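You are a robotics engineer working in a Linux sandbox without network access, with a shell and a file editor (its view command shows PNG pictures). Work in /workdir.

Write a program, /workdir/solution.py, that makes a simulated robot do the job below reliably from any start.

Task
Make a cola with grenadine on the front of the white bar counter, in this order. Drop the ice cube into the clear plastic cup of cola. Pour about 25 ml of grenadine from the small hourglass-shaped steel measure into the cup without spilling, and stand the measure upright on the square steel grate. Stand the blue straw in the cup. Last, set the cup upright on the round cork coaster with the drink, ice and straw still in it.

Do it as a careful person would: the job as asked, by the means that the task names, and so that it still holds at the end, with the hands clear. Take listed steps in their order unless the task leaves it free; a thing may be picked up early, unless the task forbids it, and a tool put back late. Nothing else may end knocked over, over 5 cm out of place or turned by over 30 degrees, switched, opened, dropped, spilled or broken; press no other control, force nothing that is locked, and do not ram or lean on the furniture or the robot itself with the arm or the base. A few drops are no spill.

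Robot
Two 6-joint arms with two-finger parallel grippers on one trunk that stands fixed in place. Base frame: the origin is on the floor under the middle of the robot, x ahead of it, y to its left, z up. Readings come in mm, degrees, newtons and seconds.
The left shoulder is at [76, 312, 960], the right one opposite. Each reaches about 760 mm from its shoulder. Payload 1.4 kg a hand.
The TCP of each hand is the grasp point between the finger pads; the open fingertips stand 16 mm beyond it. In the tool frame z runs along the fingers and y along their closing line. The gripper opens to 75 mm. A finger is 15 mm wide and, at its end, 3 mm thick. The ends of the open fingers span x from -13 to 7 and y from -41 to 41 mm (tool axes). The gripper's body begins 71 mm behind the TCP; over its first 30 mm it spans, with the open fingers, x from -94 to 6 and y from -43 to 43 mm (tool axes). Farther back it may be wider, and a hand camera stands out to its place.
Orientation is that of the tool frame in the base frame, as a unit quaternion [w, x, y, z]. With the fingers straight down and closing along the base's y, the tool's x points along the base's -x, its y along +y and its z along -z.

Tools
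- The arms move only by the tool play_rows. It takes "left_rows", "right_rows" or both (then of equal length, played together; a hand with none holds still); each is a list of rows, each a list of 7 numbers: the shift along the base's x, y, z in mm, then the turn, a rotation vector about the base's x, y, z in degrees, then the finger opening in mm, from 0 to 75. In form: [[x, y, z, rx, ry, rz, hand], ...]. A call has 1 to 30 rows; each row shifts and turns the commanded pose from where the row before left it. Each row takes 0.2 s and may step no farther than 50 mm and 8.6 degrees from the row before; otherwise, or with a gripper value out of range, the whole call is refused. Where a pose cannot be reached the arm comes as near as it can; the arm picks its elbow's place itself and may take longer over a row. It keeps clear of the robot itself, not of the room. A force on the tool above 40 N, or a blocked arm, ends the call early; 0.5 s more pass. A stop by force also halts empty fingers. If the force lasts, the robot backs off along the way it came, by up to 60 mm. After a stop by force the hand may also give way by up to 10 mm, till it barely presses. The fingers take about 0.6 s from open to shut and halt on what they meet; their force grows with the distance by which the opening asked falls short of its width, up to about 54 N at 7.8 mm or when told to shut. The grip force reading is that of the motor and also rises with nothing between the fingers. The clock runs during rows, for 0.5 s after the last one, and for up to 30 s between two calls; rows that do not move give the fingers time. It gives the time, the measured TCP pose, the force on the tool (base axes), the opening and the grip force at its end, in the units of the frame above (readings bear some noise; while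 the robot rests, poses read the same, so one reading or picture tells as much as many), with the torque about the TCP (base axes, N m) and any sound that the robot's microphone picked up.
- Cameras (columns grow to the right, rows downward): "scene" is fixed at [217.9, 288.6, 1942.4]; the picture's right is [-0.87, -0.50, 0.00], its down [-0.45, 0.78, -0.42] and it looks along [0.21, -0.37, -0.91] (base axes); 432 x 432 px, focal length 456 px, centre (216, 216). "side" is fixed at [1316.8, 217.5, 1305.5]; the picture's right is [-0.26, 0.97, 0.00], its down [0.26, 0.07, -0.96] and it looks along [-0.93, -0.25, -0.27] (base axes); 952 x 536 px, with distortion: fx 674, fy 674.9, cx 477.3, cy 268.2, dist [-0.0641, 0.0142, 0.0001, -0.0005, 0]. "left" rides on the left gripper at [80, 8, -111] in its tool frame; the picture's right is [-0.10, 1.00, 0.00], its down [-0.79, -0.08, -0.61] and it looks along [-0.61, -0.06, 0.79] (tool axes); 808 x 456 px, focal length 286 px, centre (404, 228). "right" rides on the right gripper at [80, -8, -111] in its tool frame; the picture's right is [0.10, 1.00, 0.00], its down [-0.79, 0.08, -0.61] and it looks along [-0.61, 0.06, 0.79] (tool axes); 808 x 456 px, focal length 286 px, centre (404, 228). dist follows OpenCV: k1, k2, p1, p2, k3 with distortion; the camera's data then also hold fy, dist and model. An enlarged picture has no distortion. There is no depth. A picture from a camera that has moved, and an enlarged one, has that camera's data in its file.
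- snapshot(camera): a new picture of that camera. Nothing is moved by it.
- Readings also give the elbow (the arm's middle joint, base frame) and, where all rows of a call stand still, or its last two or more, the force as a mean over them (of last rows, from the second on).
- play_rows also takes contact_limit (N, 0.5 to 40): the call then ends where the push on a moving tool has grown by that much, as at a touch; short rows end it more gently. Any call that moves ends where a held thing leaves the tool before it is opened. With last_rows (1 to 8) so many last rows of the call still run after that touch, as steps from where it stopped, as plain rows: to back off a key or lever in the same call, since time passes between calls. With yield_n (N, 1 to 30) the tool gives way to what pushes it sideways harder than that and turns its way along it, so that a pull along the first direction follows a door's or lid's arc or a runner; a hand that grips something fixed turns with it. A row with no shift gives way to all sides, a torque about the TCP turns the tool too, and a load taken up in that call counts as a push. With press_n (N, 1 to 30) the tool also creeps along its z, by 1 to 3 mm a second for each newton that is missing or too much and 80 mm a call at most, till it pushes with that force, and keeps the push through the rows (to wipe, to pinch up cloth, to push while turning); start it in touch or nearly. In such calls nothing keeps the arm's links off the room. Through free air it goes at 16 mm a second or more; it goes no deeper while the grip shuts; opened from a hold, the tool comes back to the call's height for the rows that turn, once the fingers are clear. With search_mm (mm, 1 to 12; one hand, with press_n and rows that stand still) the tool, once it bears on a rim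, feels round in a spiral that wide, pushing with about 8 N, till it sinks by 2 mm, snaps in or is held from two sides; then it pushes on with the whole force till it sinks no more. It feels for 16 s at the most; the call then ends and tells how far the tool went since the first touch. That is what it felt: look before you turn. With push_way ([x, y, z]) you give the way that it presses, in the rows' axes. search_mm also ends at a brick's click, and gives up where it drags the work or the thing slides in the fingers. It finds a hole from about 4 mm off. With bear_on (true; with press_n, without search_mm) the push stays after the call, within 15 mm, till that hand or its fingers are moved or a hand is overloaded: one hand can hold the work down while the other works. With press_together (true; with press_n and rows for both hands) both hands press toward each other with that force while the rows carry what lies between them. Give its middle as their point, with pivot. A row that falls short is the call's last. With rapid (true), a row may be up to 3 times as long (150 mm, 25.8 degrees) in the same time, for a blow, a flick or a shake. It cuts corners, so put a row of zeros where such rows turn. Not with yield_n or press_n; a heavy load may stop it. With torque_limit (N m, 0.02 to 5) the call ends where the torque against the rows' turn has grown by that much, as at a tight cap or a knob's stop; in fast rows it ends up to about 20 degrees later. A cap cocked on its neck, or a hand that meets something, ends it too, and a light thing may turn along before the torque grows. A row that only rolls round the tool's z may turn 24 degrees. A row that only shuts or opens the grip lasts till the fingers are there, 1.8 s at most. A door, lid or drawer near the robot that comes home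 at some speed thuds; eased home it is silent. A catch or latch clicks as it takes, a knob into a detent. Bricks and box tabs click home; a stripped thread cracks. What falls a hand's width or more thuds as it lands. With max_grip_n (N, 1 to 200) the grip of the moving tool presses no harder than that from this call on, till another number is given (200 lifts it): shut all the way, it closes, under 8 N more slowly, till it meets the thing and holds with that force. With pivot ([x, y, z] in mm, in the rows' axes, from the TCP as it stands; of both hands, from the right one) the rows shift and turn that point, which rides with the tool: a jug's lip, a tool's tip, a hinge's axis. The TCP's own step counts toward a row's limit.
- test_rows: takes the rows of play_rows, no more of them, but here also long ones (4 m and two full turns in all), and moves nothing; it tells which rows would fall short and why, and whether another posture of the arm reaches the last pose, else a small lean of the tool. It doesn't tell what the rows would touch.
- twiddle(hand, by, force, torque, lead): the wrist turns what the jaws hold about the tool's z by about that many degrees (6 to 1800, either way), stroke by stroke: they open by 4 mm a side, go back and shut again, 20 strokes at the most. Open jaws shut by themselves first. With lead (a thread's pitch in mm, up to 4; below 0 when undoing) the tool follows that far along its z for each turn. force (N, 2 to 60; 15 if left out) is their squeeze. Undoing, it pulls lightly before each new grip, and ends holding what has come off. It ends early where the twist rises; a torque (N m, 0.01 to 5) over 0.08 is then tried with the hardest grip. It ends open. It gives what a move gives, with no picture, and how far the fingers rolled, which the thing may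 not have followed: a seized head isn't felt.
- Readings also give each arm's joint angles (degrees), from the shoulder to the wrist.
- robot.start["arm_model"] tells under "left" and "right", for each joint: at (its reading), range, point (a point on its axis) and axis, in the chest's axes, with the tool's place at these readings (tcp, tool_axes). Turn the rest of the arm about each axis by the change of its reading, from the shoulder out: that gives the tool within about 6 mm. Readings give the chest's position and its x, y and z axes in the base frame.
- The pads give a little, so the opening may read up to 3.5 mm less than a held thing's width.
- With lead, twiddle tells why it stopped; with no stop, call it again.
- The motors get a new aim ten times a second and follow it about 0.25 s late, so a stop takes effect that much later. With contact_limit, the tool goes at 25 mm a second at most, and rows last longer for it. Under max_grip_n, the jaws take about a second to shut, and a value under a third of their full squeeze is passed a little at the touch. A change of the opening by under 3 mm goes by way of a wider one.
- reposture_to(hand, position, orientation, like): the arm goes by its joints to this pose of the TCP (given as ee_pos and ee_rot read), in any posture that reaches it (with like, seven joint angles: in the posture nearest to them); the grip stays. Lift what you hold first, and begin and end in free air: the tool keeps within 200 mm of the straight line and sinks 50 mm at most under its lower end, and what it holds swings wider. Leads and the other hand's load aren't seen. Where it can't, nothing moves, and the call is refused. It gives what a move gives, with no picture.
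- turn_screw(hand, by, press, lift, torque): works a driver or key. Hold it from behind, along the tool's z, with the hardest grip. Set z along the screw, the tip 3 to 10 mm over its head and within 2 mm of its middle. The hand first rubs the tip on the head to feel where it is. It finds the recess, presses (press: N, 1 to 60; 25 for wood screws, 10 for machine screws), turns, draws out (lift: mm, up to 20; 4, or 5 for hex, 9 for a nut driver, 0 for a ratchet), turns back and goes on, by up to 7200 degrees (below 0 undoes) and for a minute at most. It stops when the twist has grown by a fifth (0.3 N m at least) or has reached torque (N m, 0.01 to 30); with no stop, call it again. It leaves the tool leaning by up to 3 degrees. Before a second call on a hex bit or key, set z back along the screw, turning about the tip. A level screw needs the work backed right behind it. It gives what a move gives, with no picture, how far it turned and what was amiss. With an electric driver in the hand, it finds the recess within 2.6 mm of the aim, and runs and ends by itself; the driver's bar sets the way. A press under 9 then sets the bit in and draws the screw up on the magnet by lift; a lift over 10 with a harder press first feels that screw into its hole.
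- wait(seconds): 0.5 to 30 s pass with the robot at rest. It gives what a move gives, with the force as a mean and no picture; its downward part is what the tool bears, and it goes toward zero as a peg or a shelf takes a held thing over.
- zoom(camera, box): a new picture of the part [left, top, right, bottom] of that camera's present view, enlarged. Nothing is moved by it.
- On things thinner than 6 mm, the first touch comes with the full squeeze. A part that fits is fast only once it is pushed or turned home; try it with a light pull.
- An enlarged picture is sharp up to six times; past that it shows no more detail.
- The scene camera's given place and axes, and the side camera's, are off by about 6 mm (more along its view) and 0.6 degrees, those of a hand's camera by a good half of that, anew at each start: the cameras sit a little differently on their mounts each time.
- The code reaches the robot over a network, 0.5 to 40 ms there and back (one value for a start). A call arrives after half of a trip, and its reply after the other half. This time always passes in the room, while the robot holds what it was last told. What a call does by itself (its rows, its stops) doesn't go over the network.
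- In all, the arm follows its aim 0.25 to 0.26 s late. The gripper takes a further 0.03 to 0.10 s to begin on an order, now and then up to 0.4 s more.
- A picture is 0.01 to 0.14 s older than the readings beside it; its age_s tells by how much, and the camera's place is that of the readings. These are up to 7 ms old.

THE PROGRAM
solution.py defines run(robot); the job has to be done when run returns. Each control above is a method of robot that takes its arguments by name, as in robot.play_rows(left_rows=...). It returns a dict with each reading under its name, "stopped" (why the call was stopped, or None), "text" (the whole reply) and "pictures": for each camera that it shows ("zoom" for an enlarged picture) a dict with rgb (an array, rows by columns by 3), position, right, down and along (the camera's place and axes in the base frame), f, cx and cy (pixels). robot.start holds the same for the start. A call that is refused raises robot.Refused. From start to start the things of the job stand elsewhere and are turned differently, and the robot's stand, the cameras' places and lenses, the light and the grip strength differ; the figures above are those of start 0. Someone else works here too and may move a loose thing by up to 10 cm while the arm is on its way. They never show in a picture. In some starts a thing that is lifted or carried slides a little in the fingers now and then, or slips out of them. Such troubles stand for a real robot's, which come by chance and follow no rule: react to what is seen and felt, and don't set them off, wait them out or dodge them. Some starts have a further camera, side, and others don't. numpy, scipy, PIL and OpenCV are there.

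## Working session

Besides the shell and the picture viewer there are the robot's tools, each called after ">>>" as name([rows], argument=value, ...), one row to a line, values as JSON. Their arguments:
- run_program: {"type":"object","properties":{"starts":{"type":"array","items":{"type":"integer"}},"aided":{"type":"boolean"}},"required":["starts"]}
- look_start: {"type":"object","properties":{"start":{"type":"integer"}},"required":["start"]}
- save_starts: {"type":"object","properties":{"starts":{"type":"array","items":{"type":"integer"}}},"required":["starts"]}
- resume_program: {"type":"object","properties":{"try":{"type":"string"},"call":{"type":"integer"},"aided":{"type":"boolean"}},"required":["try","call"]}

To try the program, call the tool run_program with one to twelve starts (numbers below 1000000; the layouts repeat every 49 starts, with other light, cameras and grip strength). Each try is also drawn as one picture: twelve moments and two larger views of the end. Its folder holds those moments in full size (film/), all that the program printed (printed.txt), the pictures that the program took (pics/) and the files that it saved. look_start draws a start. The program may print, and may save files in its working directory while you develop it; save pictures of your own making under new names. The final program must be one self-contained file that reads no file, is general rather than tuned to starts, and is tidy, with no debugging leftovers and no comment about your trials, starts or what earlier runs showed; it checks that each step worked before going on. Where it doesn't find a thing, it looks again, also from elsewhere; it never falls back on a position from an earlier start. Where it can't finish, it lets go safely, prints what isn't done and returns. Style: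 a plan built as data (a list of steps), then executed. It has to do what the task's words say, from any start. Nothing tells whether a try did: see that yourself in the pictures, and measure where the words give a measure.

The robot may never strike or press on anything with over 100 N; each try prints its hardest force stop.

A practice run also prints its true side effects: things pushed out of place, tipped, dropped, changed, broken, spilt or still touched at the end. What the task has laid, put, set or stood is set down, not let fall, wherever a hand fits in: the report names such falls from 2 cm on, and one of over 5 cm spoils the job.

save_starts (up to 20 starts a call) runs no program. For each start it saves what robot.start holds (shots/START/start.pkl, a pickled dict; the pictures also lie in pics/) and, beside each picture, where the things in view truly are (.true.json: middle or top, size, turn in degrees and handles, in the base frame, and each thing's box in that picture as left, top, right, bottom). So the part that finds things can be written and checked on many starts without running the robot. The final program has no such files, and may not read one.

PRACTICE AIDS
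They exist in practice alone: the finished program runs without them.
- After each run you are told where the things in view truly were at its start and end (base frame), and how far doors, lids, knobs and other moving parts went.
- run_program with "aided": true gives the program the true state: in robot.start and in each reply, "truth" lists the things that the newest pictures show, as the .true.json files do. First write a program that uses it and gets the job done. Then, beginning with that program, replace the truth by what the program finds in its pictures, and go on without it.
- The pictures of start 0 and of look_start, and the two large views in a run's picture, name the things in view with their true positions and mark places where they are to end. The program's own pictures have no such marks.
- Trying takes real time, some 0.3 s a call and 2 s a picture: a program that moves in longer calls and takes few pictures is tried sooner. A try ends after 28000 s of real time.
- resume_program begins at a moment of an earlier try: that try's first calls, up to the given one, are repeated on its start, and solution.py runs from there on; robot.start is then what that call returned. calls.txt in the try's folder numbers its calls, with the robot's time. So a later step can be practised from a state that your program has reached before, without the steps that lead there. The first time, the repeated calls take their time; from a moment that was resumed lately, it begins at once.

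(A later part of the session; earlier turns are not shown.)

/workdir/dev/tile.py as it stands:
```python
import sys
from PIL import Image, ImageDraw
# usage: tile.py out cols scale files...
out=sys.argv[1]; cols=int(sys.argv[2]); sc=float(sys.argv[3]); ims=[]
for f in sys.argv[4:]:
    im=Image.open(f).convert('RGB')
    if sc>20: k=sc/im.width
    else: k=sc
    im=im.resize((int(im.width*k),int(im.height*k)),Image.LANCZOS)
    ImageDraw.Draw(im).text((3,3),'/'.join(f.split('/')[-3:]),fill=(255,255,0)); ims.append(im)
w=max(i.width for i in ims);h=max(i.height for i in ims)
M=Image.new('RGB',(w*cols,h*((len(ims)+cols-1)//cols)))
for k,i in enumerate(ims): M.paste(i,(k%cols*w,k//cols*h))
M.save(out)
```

>>> run_program(starts=[269,278,284,291,261,283,293,247,250,254], aided=true)

```text
start 269: the program ran to its end; ended at 407 s after 237 calls; force stops 0; side effects: none; picture: runs/017_start269/film.png
truly, at the start (base frame, mm): ice cube middle [744.0, 63.0, 912.0], turned 98.0 degrees; clear plastic cup middle [641.0, 174.0, 941.0], turned -107.0 degrees; spirit measure middle [648.0, -11.0, 944.0], turned 140.0 degrees; drip tray grate middle [640.0, -393.0, 907.0], turned 40.0 degrees; paper straw middle [580.0, 320.0, 904.0], turned -90.0 degrees; cup lane top [641.0, 174.0, 904.0], turned -107.0 degrees; coaster middle [545.0, -84.0, 903.0], turned 87.0 degrees
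truly, at the end (base frame, mm): ice cube middle [547.0, -90.0, 926.0], turned 15.0 degrees; clear plastic cup middle [543.0, -82.0, 947.0], turned -111.0 degrees; spirit measure middle [644.0, -391.0, 958.0], turned 124.0 degrees; drip tray grate middle [640.0, -393.0, 907.0], turned 40.0 degrees; paper straw middle [547.0, -107.0, 975.0], turned 175.0 degrees; cup lane top [543.0, -82.0, 910.0], turned -111.0 degrees; coaster middle [546.0, -86.0, 903.0], turned 88.0 degrees
[125] drawn (array([-110.,    7.,    0.]), {'name': 'ice cube', 'centre': [634.0, 70.0, 912.0], 'size': [26.0, 26.0, 24.0], 'yaw': 92.0, 'tilt': 0, 'foot_top_z': [900.0, 924.0]}) ice cube est-true [0.8 0.7 0. ] tilt 0/0
[206] pour measure est-true [ 2.5 -0.6  0.4] tilt 67/68 41.1
The drink has risen by about 27 ml.
The drink stands on the coaster.
[406] calls 237 real 1571 cpu 72 MB 482

start 278: the program ran to its end; ended at 491 s after 308 calls; force stops 0; side effects: none; picture: runs/017_start278/film.png
truly, at the start (base frame, mm): ice cube middle [753.0, 192.0, 912.0], turned -150.0 degrees; clear plastic cup middle [554.0, 241.0, 941.0], turned -89.0 degrees; spirit measure middle [620.0, 68.0, 944.0], turned 79.0 degrees; drip tray grate middle [815.0, -140.0, 907.0], turned 74.0 degrees; paper straw middle [580.0, 420.0, 904.0], turned -90.0 degrees; cup lane top [554.0, 241.0, 904.0], turned -89.0 degrees; coaster middle [531.0, -32.0, 903.0], turned 98.0 degrees
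truly, at the end (base frame, mm): ice cube middle [522.0, -29.0, 926.0], turned 170.0 degrees; clear plastic cup middle [532.0, -32.0, 947.0], turned -90.0 degrees; spirit measure middle [777.0, -161.0, 958.0], turned 47.0 degrees; drip tray grate middle [815.0, -140.0, 907.0], turned 74.0 degrees; paper straw middle [520.0, -15.0, 972.0], turned 101.0 degrees; cup lane top [532.0, -32.0, 910.0], turned -90.0 degrees; coaster middle [535.0, -36.0, 903.0], turned 98.0 degrees
[109] drawn (array([-118.,  -10.,    0.]), {'name': 'ice cube', 'centre': [635.0, 182.0, 912.0], 'size': [26.0, 26.0, 24.0], 'yaw': -154.0, 'tilt': 0, 'foot_top_z': [900.0, 924.0]}) ice cube est-true [-0.   0.7  0. ] tilt 0/0
[136] drawn (array([-26., -12.,   0.]), {'name': 'ice cube', 'centre': [609.0, 170.0, 912.0], 'size': [26.0, 26.0, 24.0], 'yaw': -152.0, 'tilt': 0, 'foot_top_z': [900.0, 924.0]}) ice cube est-true [-0.4  0.5  0. ] tilt 0/0
[161] drawn (array([-28., -10.,   0.]), {'name': 'ice cube', 'centre': [581.0, 160.0, 912.0], 'size': [26.0, 26.0, 24.0], 'yaw': -153.0, 'tilt': 0, 'foot_top_z': [900.0, 924.0]}) ice cube est-true [ 1.1  1.2 -0. ] tilt 0/0
[240] pour measure est-true [4.7 1.2 1.6] tilt 67/68 40.0
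The drink has risen by about 26 ml.
Trying to stand the measure on the grate: no hand can reach the grate from here.
The drink stands on the coaster.
[490] calls 308 real 1504 cpu 100 MB 579

start 284: the program ran to its end; ended at 412 s after 249 calls; force stops 0; side effects: none; picture: runs/017_start284/film.png
truly, at the start (base frame, mm): ice cube middle [756.0, -11.0, 912.0], turned -158.0 degrees; clear plastic cup middle [553.0, 7.0, 941.0], turned 46.0 degrees; spirit measure middle [643.0, -158.0, 944.0], turned -3.0 degrees; drip tray grate middle [661.0, -502.0, 907.0], turned 73.0 degrees; paper straw middle [580.0, 220.0, 904.0], turned -90.0 degrees; cup lane top [553.0, 7.0, 904.0], turned 46.0 degrees; coaster middle [543.0, -242.0, 903.0], turned 102.0 degrees
truly, at the end (base frame, mm): ice cube middle [547.0, -236.0, 926.0], turned 69.0 degrees; clear plastic cup middle [544.0, -245.0, 947.0], turned 16.0 degrees; spirit measure middle [663.0, -504.0, 958.0], turned -33.0 degrees; drip tray grate middle [661.0, -502.0, 907.0], turned 73.0 degrees; paper straw middle [534.0, -226.0, 973.0], turned -36.0 degrees; cup lane top [544.0, -245.0, 910.0], turned 16.0 degrees; coaster middle [548.0, -241.0, 903.0], turned 102.0 degrees
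[116] drawn (array([-20., -18.,   0.]), {'name': 'ice cube', 'centre': [736.0, -29.0, 912.0], 'size': [26.0, 26.0, 24.0], 'yaw': -158.0, 'tilt': 0, 'foot_top_z': [900.0, 924.0]}) ice cube est-true [3.3 0.4 0. ] tilt 0/0
[155] drawn (array([-65., -51.,   0.]), {'name': 'ice cube', 'centre': [671.0, -80.0, 912.0], 'size': [26.0, 26.0, 24.0], 'yaw': -157.0, 'tilt': 0, 'foot_top_z': [900.0, 924.0]}) ice cube est-true [ 3.4  0.  -0. ] tilt 0/0
[188] drawn (array([-85., -15.,   0.]), {'name': 'ice cube', 'centre': [586.0, -95.0, 912.0], 'size': [26.0, 26.0, 24.0], 'yaw': -157.0, 'tilt': 0, 'foot_top_z': [900.0, 924.0]}) ice cube est-true [ 4.4  0.1 -0. ] tilt 0/0
[268] pour measure est-true [4.2 3.3 1.1] tilt 68/68 41.8
The drink has risen by about 26 ml.
The drink stands on the coaster.
[412] calls 249 real 1575 cpu 85 MB 530

start 291: the program ran to its end; ended at 376 s after 229 calls; force stops 0; side effects: none; picture: runs/017_start291/film.png
truly, at the start (base frame, mm): ice cube middle [720.0, 53.0, 912.0], turned 13.0 degrees; clear plastic cup middle [563.0, 64.0, 941.0], turned -27.0 degrees; spirit measure middle [720.0, -104.0, 944.0], turned -140.0 degrees; drip tray grate middle [700.0, -319.0, 907.0], turned 155.0 degrees; paper straw middle [580.0, 320.0, 904.0], turned -90.0 degrees; cup lane top [563.0, 64.0, 904.0], turned -27.0 degrees; coaster middle [548.0, -100.0, 903.0], turned -144.0 degrees
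truly, at the end (base frame, mm): ice cube middle [548.0, -111.0, 925.0], turned 69.0 degrees; clear plastic cup middle [545.0, -116.0, 947.0], turned -43.0 degrees; spirit measure middle [705.0, -320.0, 958.0], turned -162.0 degrees; drip tray grate middle [700.0, -319.0, 907.0], turned 155.0 degrees; paper straw middle [567.0, -126.0, 974.0], turned -141.0 degrees; cup lane top [545.0, -116.0, 910.0], turned -43.0 degrees; coaster middle [552.0, -99.0, 903.0], turned -143.0 degrees
[119] drawn (array([-24.,  13.,   0.]), {'name': 'ice cube', 'centre': [696.0, 66.0, 912.0], 'size': [26.0, 26.0, 24.0], 'yaw': 12.0, 'tilt': 0, 'foot_top_z': [900.0, 924.0]}) ice cube est-true [3.5 0.9 0. ] tilt 0/0
[150] drawn (array([-82.,  78.,   0.]), {'name': 'ice cube', 'centre': [614.0, 144.0, 912.0], 'size': [26.0, 26.0, 24.0], 'yaw': 14.0, 'tilt': 0, 'foot_top_z': [900.0, 924.0]}) ice cube est-true [3.4 0.1 0. ] tilt 0/0
[232] pour measure est-true [2.8 1.5 2.8] tilt 67/66 42.0
The drink has risen by about 25 ml.
The drink stands on the coaster.
[376] calls 229 real 1337 cpu 79 MB 519

start 261: the program ran to its end; ended at 489 s after 361 calls; force stops 0; side effects: none; picture: runs/017_start261/film.png
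truly, at the start (base frame, mm): ice cube middle [695.0, 161.0, 912.0], turned 125.0 degrees; clear plastic cup middle [592.0, 124.0, 941.0], turned -76.0 degrees; spirit measure middle [714.0, -299.0, 944.0], turned -88.0 degrees; drip tray grate middle [544.0, -396.0, 907.0], turned -167.0 degrees; paper straw middle [530.0, 270.0, 904.0], turned -90.0 degrees; cup lane top [592.0, 124.0, 904.0], turned -76.0 degrees; coaster middle [550.0, -121.0, 903.0], turned 153.0 degrees
truly, at the end (base frame, mm): ice cube middle [592.0, 207.0, 912.0], turned 128.0 degrees; clear plastic cup middle [592.0, 124.0, 941.0], turned -76.0 degrees; spirit measure middle [714.0, -299.0, 944.0], turned -88.0 degrees; drip tray grate middle [535.0, -393.0, 907.0], turned -166.0 degrees; paper straw middle [530.0, 270.0, 904.0], turned -90.0 degrees; cup lane top [592.0, 124.0, 904.0], turned -76.0 degrees; coaster middle [550.0, -121.0, 903.0], turned 153.0 degrees
e.
[220] drawn (array([0., 0., 0.]), {'name': 'ice cube', 'centre': [695.0, 161.0, 912.0], 'size': [26.0, 26.0, 24.0], 'yaw': 125.0, 'tilt': 0, 'foot_top_z': [900.0, 924.0]}) ice cube est-true [ 1.3 -0.8  0. ] tilt 0/0
[245] drawn (array([-103.,   46.,    0.]), {'name': 'ice cube', 'centre': [592.0, 207.0, 912.0], 'size': [26.0, 26.0, 24.0], 'yaw': 128.0, 'tilt': 0, 'foot_top_z': [900.0, 924.0]}) ice cube est-true [ 189.9 -661.3    0. ] tilt 0/0
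[277] drawn (array([0., 0., 0.]), {'name': 'ice cube', 'centre': [592.0, 207.0, 912.0], 'size': [26.0, 26.0, 24.0], 'yaw': 128.0, 'tilt': 0, 'foot_top_z': [900.0, 924.0]}) ice cube est-true [ 189.6 -661.6    0. ] tilt 0/0
Trying to drop the ice cube into the cup: no hand can pick up the ice cube from here.
[314] drawn (array([0., 0., 0.]), {'name': 'ice cube', 'centre': [592.0, 207.0, 912.0], 'size': [26.0, 26.0, 24.0], 'yaw': 128.0, 'tilt': 0, 'foot_top_z': [900.0, 924.0]}) ice cube est-true [ 189.3 -662.4    0. ] tilt 0/0
[348] drawn (array([0., 0., 0.]), {'name': 'ice cube', 'centre': [592.0, 207.0, 912.0], 'size': [26.0, 26.0, 24.0], 'yaw': 128.0, 'tilt': 0, 'foot_top_z': [900.0, 924.0]}) ice cube est-true [ 188.6 -662.     0. ] tilt 0/0
[380] drawn (array([0., 0., 0.]), {'name': 'ice cube', 'centre': [592.0, 207.0, 912.0], 'size': [26.0, 26.0, 24.0], 'yaw': 128.0, 'tilt': 0, 'foot_top_z': [900.0, 924.0]}) ice cube est-true [ 188.7 -662.2    0. ] tilt 0/0
Trying to drop the ice cube into the cup: no hand can pick up the ice cube from here.
[417] drawn (array([0., 0., 0.]), {'name': 'ice cube', 'centre': [592.0, 207.0, 912.0], 'size': [26.0, 26.0, 24.0], 'yaw': 128.0, 'tilt': 0, 'foot_top_z': [900.0, 924.0]}) ice cube est-true [ 188.2 -662.2    0. ] tilt 0/0
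[450] drawn (array([0., 0., 0.]), {'name': 'ice cube', 'centre': [592.0, 207.0, 912.0], 'size': [26.0, 26.0, 24.0], 'yaw': 128.0, 'tilt': 0, 'foot_top_z': [900.0, 924.0]}) ice cube est-true [ 188.3 -662.3    0. ] tilt 0/0
[484] drawn (array([0., 0., 0.]), {'name': 'ice cube', 'centre': [592.0, 207.0, 912.0], 'size': [26.0, 26.0, 24.0], 'yaw': 128.0, 'tilt': 0, 'foot_top_z': [900.0, 924.0]}) ice cube est-true [ 188.2 -662.2    0. ] tilt 0/0
Trying to drop the ice cube into the cup: no hand can pick up the ice cube from here.
Not done: drop the ice cube into the cup; pour the grenadine into the cup; stand the measure on the grate; stand the straw in the cup; set the cup on the coaster; have the straw in the served cup.
[484] calls 361 real 1103 cpu 102 MB 426

start 283: the program ran to its end; ended at 276 s after 192 calls; force stops 0; side effects: jigger is still touched; picture: runs/017_start283/film.png
truly, at the start (base frame, mm): ice cube middle [668.0, -83.0, 912.0], turned 63.0 degrees; clear plastic cup middle [555.0, -76.0, 941.0], turned 163.0 degrees; spirit measure middle [695.0, -259.0, 944.0], turned -133.0 degrees; drip tray grate middle [515.0, -388.0, 907.0], turned 153.0 degrees; paper straw middle [530.0, 170.0, 904.0], turned -90.0 degrees; cup lane top [555.0, -76.0, 904.0], turned 163.0 degrees; coaster middle [502.0, -217.0, 903.0], turned -76.0 degrees
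truly, at the end (base frame, mm): ice cube middle [560.0, -77.0, 919.0], turned 110.0 degrees; clear plastic cup middle [555.0, -76.0, 941.0], turned 163.0 degrees; spirit measure middle [289.0, -663.0, 1113.0], turned 156.0 degrees; drip tray grate middle [515.0, -388.0, 907.0], turned 153.0 degrees; paper straw middle [530.0, 170.0, 904.0], turned -90.0 degrees; cup lane top [555.0, -76.0, 904.0], turned 163.0 degrees; coaster middle [502.0, -217.0, 903.0], turned -76.0 degrees
[121] drawn (array([-52., -61.,   0.]), {'name': 'ice cube', 'centre': [616.0, -144.0, 912.0], 'size': [26.0, 26.0, 24.0], 'yaw': 59.0, 'tilt': 0, 'foot_top_z': [900.0, 924.0]}) ice cube est-true [2.1 0.8 0. ] tilt 0/0
Trying to drop the ice cube into the cup: the grate is not where it was.
Trying to drop the ice cube into the cup: the ice cube is not where it was.
[228] pour measure est-true [-1.1  2.5  2.7] tilt 67/65 40.0
The drink has risen by about 25 ml.
Trying to stand the measure on the grate: no hand can reach the grate from here.
Trying to stand the measure on the grate: no hand can put the measure down from here.
Trying to stand the measure on the grate: no hand can put the measure down from here.
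Trying to stand the measure on the grate: no hand can put the measure down from here.
Not done: stand the measure on the grate; stand the straw in the cup; set the cup on the coaster; have the straw in the served cup.
[271] calls 192 real 1068 cpu 66 MB 513

start 293: the program ran to its end; ended at 327 s after 201 calls; force stops 0; side effects: none; picture: runs/017_start293/film.png
truly, at the start (base frame, mm): ice cube middle [631.0, 59.0, 912.0], turned -90.0 degrees; clear plastic cup middle [553.0, 32.0, 941.0], turned 0.0 degrees; spirit measure middle [708.0, -196.0, 944.0], turned -19.0 degrees; drip tray grate middle [614.0, -375.0, 907.0], turned 69.0 degrees; paper straw middle [580.0, 320.0, 904.0], turned -90.0 degrees; cup lane top [553.0, 32.0, 904.0], turned 0.0 degrees; coaster middle [574.0, -133.0, 903.0], turned -110.0 degrees
truly, at the end (base frame, mm): ice cube middle [578.0, -126.0, 926.0], turned -61.0 degrees; clear plastic cup middle [574.0, -135.0, 947.0], turned -21.0 degrees; spirit measure middle [617.0, -376.0, 958.0], turned -41.0 degrees; drip tray grate middle [614.0, -375.0, 907.0], turned 69.0 degrees; paper straw middle [569.0, -112.0, 973.0], turned -18.0 degrees; cup lane top [574.0, -135.0, 910.0], turned -21.0 degrees; coaster middle [576.0, -131.0, 903.0], turned -110.0 degrees
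[109] drawn (array([-55.,  63.,   0.]), {'name': 'ice cube', 'centre': [576.0, 122.0, 912.0], 'size': [26.0, 26.0, 24.0], 'yaw': -88.0, 'tilt': 0, 'foot_top_z': [900.0, 924.0]}) ice cube est-true [ 0.  -0.3  0. ] tilt 0/0
[190] pour measure est-true [1.4 0.  1.9] tilt 68/70 40.8
The drink has risen by about 27 ml.
The drink stands on the coaster.
[327] calls 201 real 1206 cpu 61 MB 464

start 247: the program ran to its end; ended at 290 s after 183 calls; force stops 0; side effects: none; picture: runs/017_start247/film.png
truly, at the start (base frame, mm): ice cube middle [583.0, 139.0, 912.0], turned 63.0 degrees; clear plastic cup middle [491.0, 23.0, 941.0], turned 160.0 degrees; spirit measure middle [649.0, -133.0, 944.0], turned 23.0 degrees; drip tray grate middle [495.0, -335.0, 907.0], turned 5.0 degrees; paper straw middle [430.0, 320.0, 904.0], turned -90.0 degrees; cup lane top [491.0, 23.0, 904.0], turned 160.0 degrees; coaster middle [426.0, -124.0, 903.0], turned -159.0 degrees
truly, at the end (base frame, mm): ice cube middle [432.0, -125.0, 926.0], turned 8.0 degrees; clear plastic cup middle [425.0, -126.0, 947.0], turned 150.0 degrees; spirit measure middle [502.0, -336.0, 958.0], turned -1.0 degrees; drip tray grate middle [495.0, -335.0, 907.0], turned 5.0 degrees; paper straw middle [436.0, -148.0, 974.0], turned -63.0 degrees; cup lane top [425.0, -126.0, 910.0], turned 150.0 degrees; coaster middle [428.0, -127.0, 903.0], turned -159.0 degrees
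[156] pour measure est-true [ 2.  -0.3 -0.1] tilt 67/68 40.5
The drink has risen by about 26 ml.
The drink stands on the coaster.
[290] calls 183 real 1134 cpu 57 MB 455

start 250: the program ran to its end; ended at 288 s after 180 calls; force stops 0; side effects: none; picture: runs/017_start250/film.png
truly, at the start (base frame, mm): ice cube middle [519.0, 112.0, 912.0], turned 51.0 degrees; clear plastic cup middle [493.0, -27.0, 941.0], turned -39.0 degrees; spirit measure middle [575.0, -220.0, 944.0], turned -51.0 degrees; drip tray grate middle [468.0, -367.0, 907.0], turned -161.0 degrees; paper straw middle [430.0, 270.0, 904.0], turned -90.0 degrees; cup lane top [493.0, -27.0, 904.0], turned -39.0 degrees; coaster middle [422.0, -182.0, 903.0], turned -64.0 degrees
truly, at the end (base frame, mm): ice cube middle [424.0, -174.0, 926.0], turned -17.0 degrees; clear plastic cup middle [422.0, -182.0, 947.0], turned -47.0 degrees; spirit measure middle [470.0, -371.0, 958.0], turned -80.0 degrees; drip tray grate middle [468.0, -367.0, 907.0], turned -161.0 degrees; paper straw middle [450.0, -164.0, 984.0], turned -114.0 degrees; cup lane top [422.0, -182.0, 910.0], turned -47.0 degrees; coaster middle [425.0, -181.0, 903.0], turned -64.0 degrees
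[161] pour measure est-true [-0.8 -0.5  1.3] tilt 67/69 40.2
The drink has risen by about 28 ml.
The drink stands on the coaster.
[288] calls 180 real 1135 cpu 55 MB 463

start 254: the program ran to its end; ended at 307 s after 184 calls; force stops 0; side effects: none; picture: runs/017_start254/film.png
truly, at the start (base frame, mm): ice cube middle [490.0, 199.0, 912.0], turned -54.0 degrees; clear plastic cup middle [576.0, 37.0, 941.0], turned -19.0 degrees; spirit measure middle [670.0, -194.0, 944.0], turned 64.0 degrees; drip tray grate middle [597.0, -312.0, 907.0], turned 0.0 degrees; paper straw middle [430.0, 270.0, 904.0], turned -90.0 degrees; cup lane top [576.0, 37.0, 904.0], turned -19.0 degrees; coaster middle [475.0, -173.0, 903.0], turned -82.0 degrees
truly, at the end (base frame, mm): ice cube middle [475.0, -163.0, 926.0], turned 160.0 degrees; clear plastic cup middle [474.0, -174.0, 947.0], turned -52.0 degrees; spirit measure middle [593.0, -313.0, 958.0], turned 64.0 degrees; drip tray grate middle [597.0, -312.0, 907.0], turned 0.0 degrees; paper straw middle [496.0, -175.0, 972.0], turned -141.0 degrees; cup lane top [474.0, -174.0, 910.0], turned -52.0 degrees; coaster middle [476.0, -173.0, 903.0], turned -82.0 degrees
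[160] pour measure est-true [0.4 0.8 0.2] tilt 68/69 40.9
The drink has risen by about 28 ml.
The drink stands on the coaster.
[307] calls 184 real 1187 cpu 55 MB 445
```

```bash
cd /workdir/runs; grep -E "find|SETBACK|mosaic|MOVED" 017_start261/log.txt | cut -c1-150 | head -50; echo; awk '/== drop/{f=1} f' 017_start283/log.txt | grep -v "find\|^\[[0-9]*\] sight" | cut -c1-200; cd ../dev; rm -f a.png; python tile.py a.png 2 830 $(ls ../runs/017_start261/*mosaic.jpg | sed -n '1p;6p')
```

```text
[13] mosaic
[13] find 0.79 coaster est-true [8.3 5.9 0. ] tilt 0/0
[13] find 0.47 cup est-true [10.   7.4 -0.5] tilt 0/0
[13] find 0.79 measure est-true [7.7 3.7 0. ] tilt 0/0
[13] find 0.71 grate est-true [2.9 3.8 0. ] tilt 0/0
[13] find 0.93 straw est-true [11.8  9.6 -0.5] tilt 90/90
[13] find 0.59 ice cube est-true [  97.7 -608.5    0. ] tilt 0/0
[13] == find the things True real 11
[107]   MOVED grate [-3.  1.  0.] tilt 0 hands [1062, 250] call 48
[114] mosaic
[114] find 0.83 coaster est-true [ 0.7 -0.4  0. ] tilt 0/0
[114] find 0.49 cup est-true [-0.2 -1.8 -0.5] tilt 0/0
[114] find 0.80 measure est-true [-0.4 -1.3  0. ] tilt 0/0
[114] find 0.70 grate est-true [-0.1 -0.9  0. ] tilt 0/0
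[114] find 0.94 straw est-true [ 0.6  0.3 -0.5] tilt 90/90
[114] find 0.60 ice cube est-true [  87.1 -614.3    0. ] tilt 0/0
[143]   MOVED grate [-4.  1.  0.] tilt 0 hands [1060, 251] call 70
[150] mosaic
[150] find 0.83 coaster est-true [ 0.7 -0.4  0. ] tilt 0/0
[150] find 0.49 cup est-true [ 0.8  2.3 -0.5] tilt 0/0
[150] find 0.80 measure est-true [-0.4 -1.3  0. ] tilt 0/0
[150] find 0.71 grate est-true [-0.  -0.7  0. ] tilt 0/0
[150] find 0.94 straw est-true [ 0.6  0.3 -0.5] tilt 90/90
[150] find 0.59 ice cube est-true [  87.1 -614.2    0. ] tilt 0/0
[184] mosaic
[184] find 0.83 coaster est-true [ 1.1 -0.4  0. ] tilt 0/0
[184] find 0.49 cup est-true [ 1.4  2.4 -0.5] tilt 0/0
[184] find 0.80 measure est-true [-0.1 -1.6  0. ] tilt 0/0
[184] find 0.70 grate est-true [ 0.  -0.8  0. ] tilt 0/0
[184] find 0.94 straw est-true [ 1.5  0.5 -0.5] tilt 90/90
[184] find 0.59 ice cube est-true [  87.4 -614.7    0. ] tilt 0/0
[184] SETBACK no hand can pick up the ice cube from here
[184] mosaic
[184] find 0.83 coaster est-true [ 1.1 -0.4  0. ] tilt 0/0
[184] find 0.50 cup est-true [ 1.5  2.4 -0.5] tilt 0/0
[184] find 0.80 measure est-true [-0.1 -1.6  0. ] tilt 0/0
[184] find 0.70 grate est-true [ 0.  -0.8  0. ] tilt 0/0
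[184] find 0.94 straw est-true [ 1.5  0.6 -0.5] tilt 90/90
[184] find 0.60 ice cube est-true [  87.2 -614.3    0. ] tilt 0/0
[220] mosaic
[220] find 0.82 coaster est-true [ 1.3 -0.6  0. ] tilt 0/0
[220] find 0.50 cup est-true [ 1.7  2.4 -0.5] tilt 0/0
[220] find 0.80 measure est-true [ 0.2 -2.   0. ] tilt 0/0
[220] find 0.70 grate est-true [ 0.1 -1.2 -0. ] tilt 0/0
[220] find 0.94 straw est-true [ 1.8  0.5 -0.5] tilt 90/90
[220] find 0.58 ice cube est-true [ 1.3 -0.8  0. ] tilt 0/0
[238]   MOVED ice cube [-103.   46.    0.] tilt 0 hands [41, 913] call 149
[245] mosaic
[245] find 0.82 coaster est-true [ 0.8 -0.6  0. ] tilt 0/0
[245] find 0.51 cup est-true [ 1.7  2.4 -0.5] tilt 0/0

[194] == drop the ice cube into the cup True real 210
[194] CHECKPOINT 4 call 127
[194] fit scene 0.86 [-0. -0.  0.  0.  0.  0.] coaster est-true [-0.5  1.6  0. ] tilt 0/0 pic [40]
[194] fit scene 0.68 [0.9 0.8 0.  0.  0.  0. ] cup est-true [ 0.4  2.3 -0.5] tilt 0/0 pic [41]
[194] fit scene 0.77 [ 0.1 -0.   0.   0.   0.   0. ] measure est-true [-1.2  1.1  0. ] tilt 0/0 pic [42]
[194] fit scene 0.42 [-0.4  0.1  0.   0.   0.  -0. ] grate est-true [-0.7  1.5  0. ] tilt 0/0 pic [43]
[194] fit scene 0.95 [-0.1  0.1  0.   0.   0.  -0.1] straw est-true [-0.3  3.2 -0.5] tilt 90/90 pic [44]
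[194] pick measure right pitch 25 [ 0.  0. 73.]
[200] fit scene 0.77 [ 0.5 -0.1  0.   0.   0.   0. ] measure est-true [-0.  1.  0.] tilt 0/0 pic [45]
[200] fit hand 0.41 [-4.9  0.4  0.   0.   0.   0. ] measure est-true [-4.9  1.4  0. ] tilt 0/0 pic [46]
[203] fit scene 0.71 [ 1.2 -0.4  0.   0.   0.   0. ] measure est-true [-0.4  1.2 -0. ] tilt 0/0 pic [47]
[203] fit hand 0.45 [-2.7 -0.4  0.   0.   0.   0. ] measure est-true [-3.1  0.8 -0. ] tilt 0/0 pic [48]
[207] settle [ 1.4 -1.1  0.7] -> [ 1.4 -1.1  0.7] 0
[209] grip 0 right 41.3 tcp [ 689.6 -262.1  974.2] shifted [0.5 0.2 0.6] q [ 6. 38. 78. -4. 97. -0.]
[212] held hand 0.48 [-0.7  0.8 -0.9  0.1  0.4  0.2] measure est-true [-0.8  1.4  0.3] tilt 2/2 pic [50]
[212] picked call 144 measure est-true [-0.8  1.4  0.3] tilt 2/2
[217] held hand 0.47 [ 0.1 -0.1 -0.1  0.   0.2 -0.1] measure est-true [0.  0.3 2. ] tilt 1/0 pic [52]
[217] fit scene 0.66 [-0.4  0.3  0.   0.   0.   0. ] cup est-true [ 0.3  2.8 -0.5] tilt 0/0 pic [53]
[217] fit hand 0.17 [ 5.9 -3.   0.   0.   0.   0. ] cup est-true [ 6.2 -0.3 -0.5] tilt 0/0 pic [54]
[220] CHECKPOINT bring_measure_cup call 148
[220] brought measure est-true [-0.9  1.5  1.1] tilt 0/0 cost 6.7
[220] settle [-0.3  1.  -1.9] -> [-0.3  1.  -1.9] 0
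[228] pour measure est-true [-1.1  2.5  2.7] tilt 67/65 40.0
[254] fit scene 0.66 [-0.1 -0.5  0.   0.   0.   0. ] cup est-true [ 0.2  2.2 -0.5] tilt 0/0 pic [57]
[254] level 28.75 pic 58
[254] == pour the grenadine into the cup True real 493
[254] CHECKPOINT 5 call 160
[263] held hand 0.39 [-24.    3.3   1.7   4.3  20.8   1.1] measure est-true [-12.7  -4.5  -4.4] tilt 21/11 pic [60]
[263] fit scene 0.63 [ 0.2  0.2  0.   0.   0.  -0.2] grate est-true [-0.4  1.9  0. ] tilt 0/0 pic [61]
[263] fit hand 0.38 [-2.  -2.2  0.   0.   0.   0.9] grate est-true [-2.4 -0.2  0. ] tilt 0/0 pic [62]
[263] SETBACK no hand can reach the grate from here
[271] mosaic
[271] SETBACK no hand can put the measure down from here
[271] mosaic
[271] SETBACK no hand can put the measure down from here
[271] mosaic
[271] SETBACK no hand can put the measure down from here
[271] == stand the measure on the grate False real 168
[271] SETBACK no hand can put the measure down from here
[271] calls 192 real 1068 cpu 66 MB 513
```

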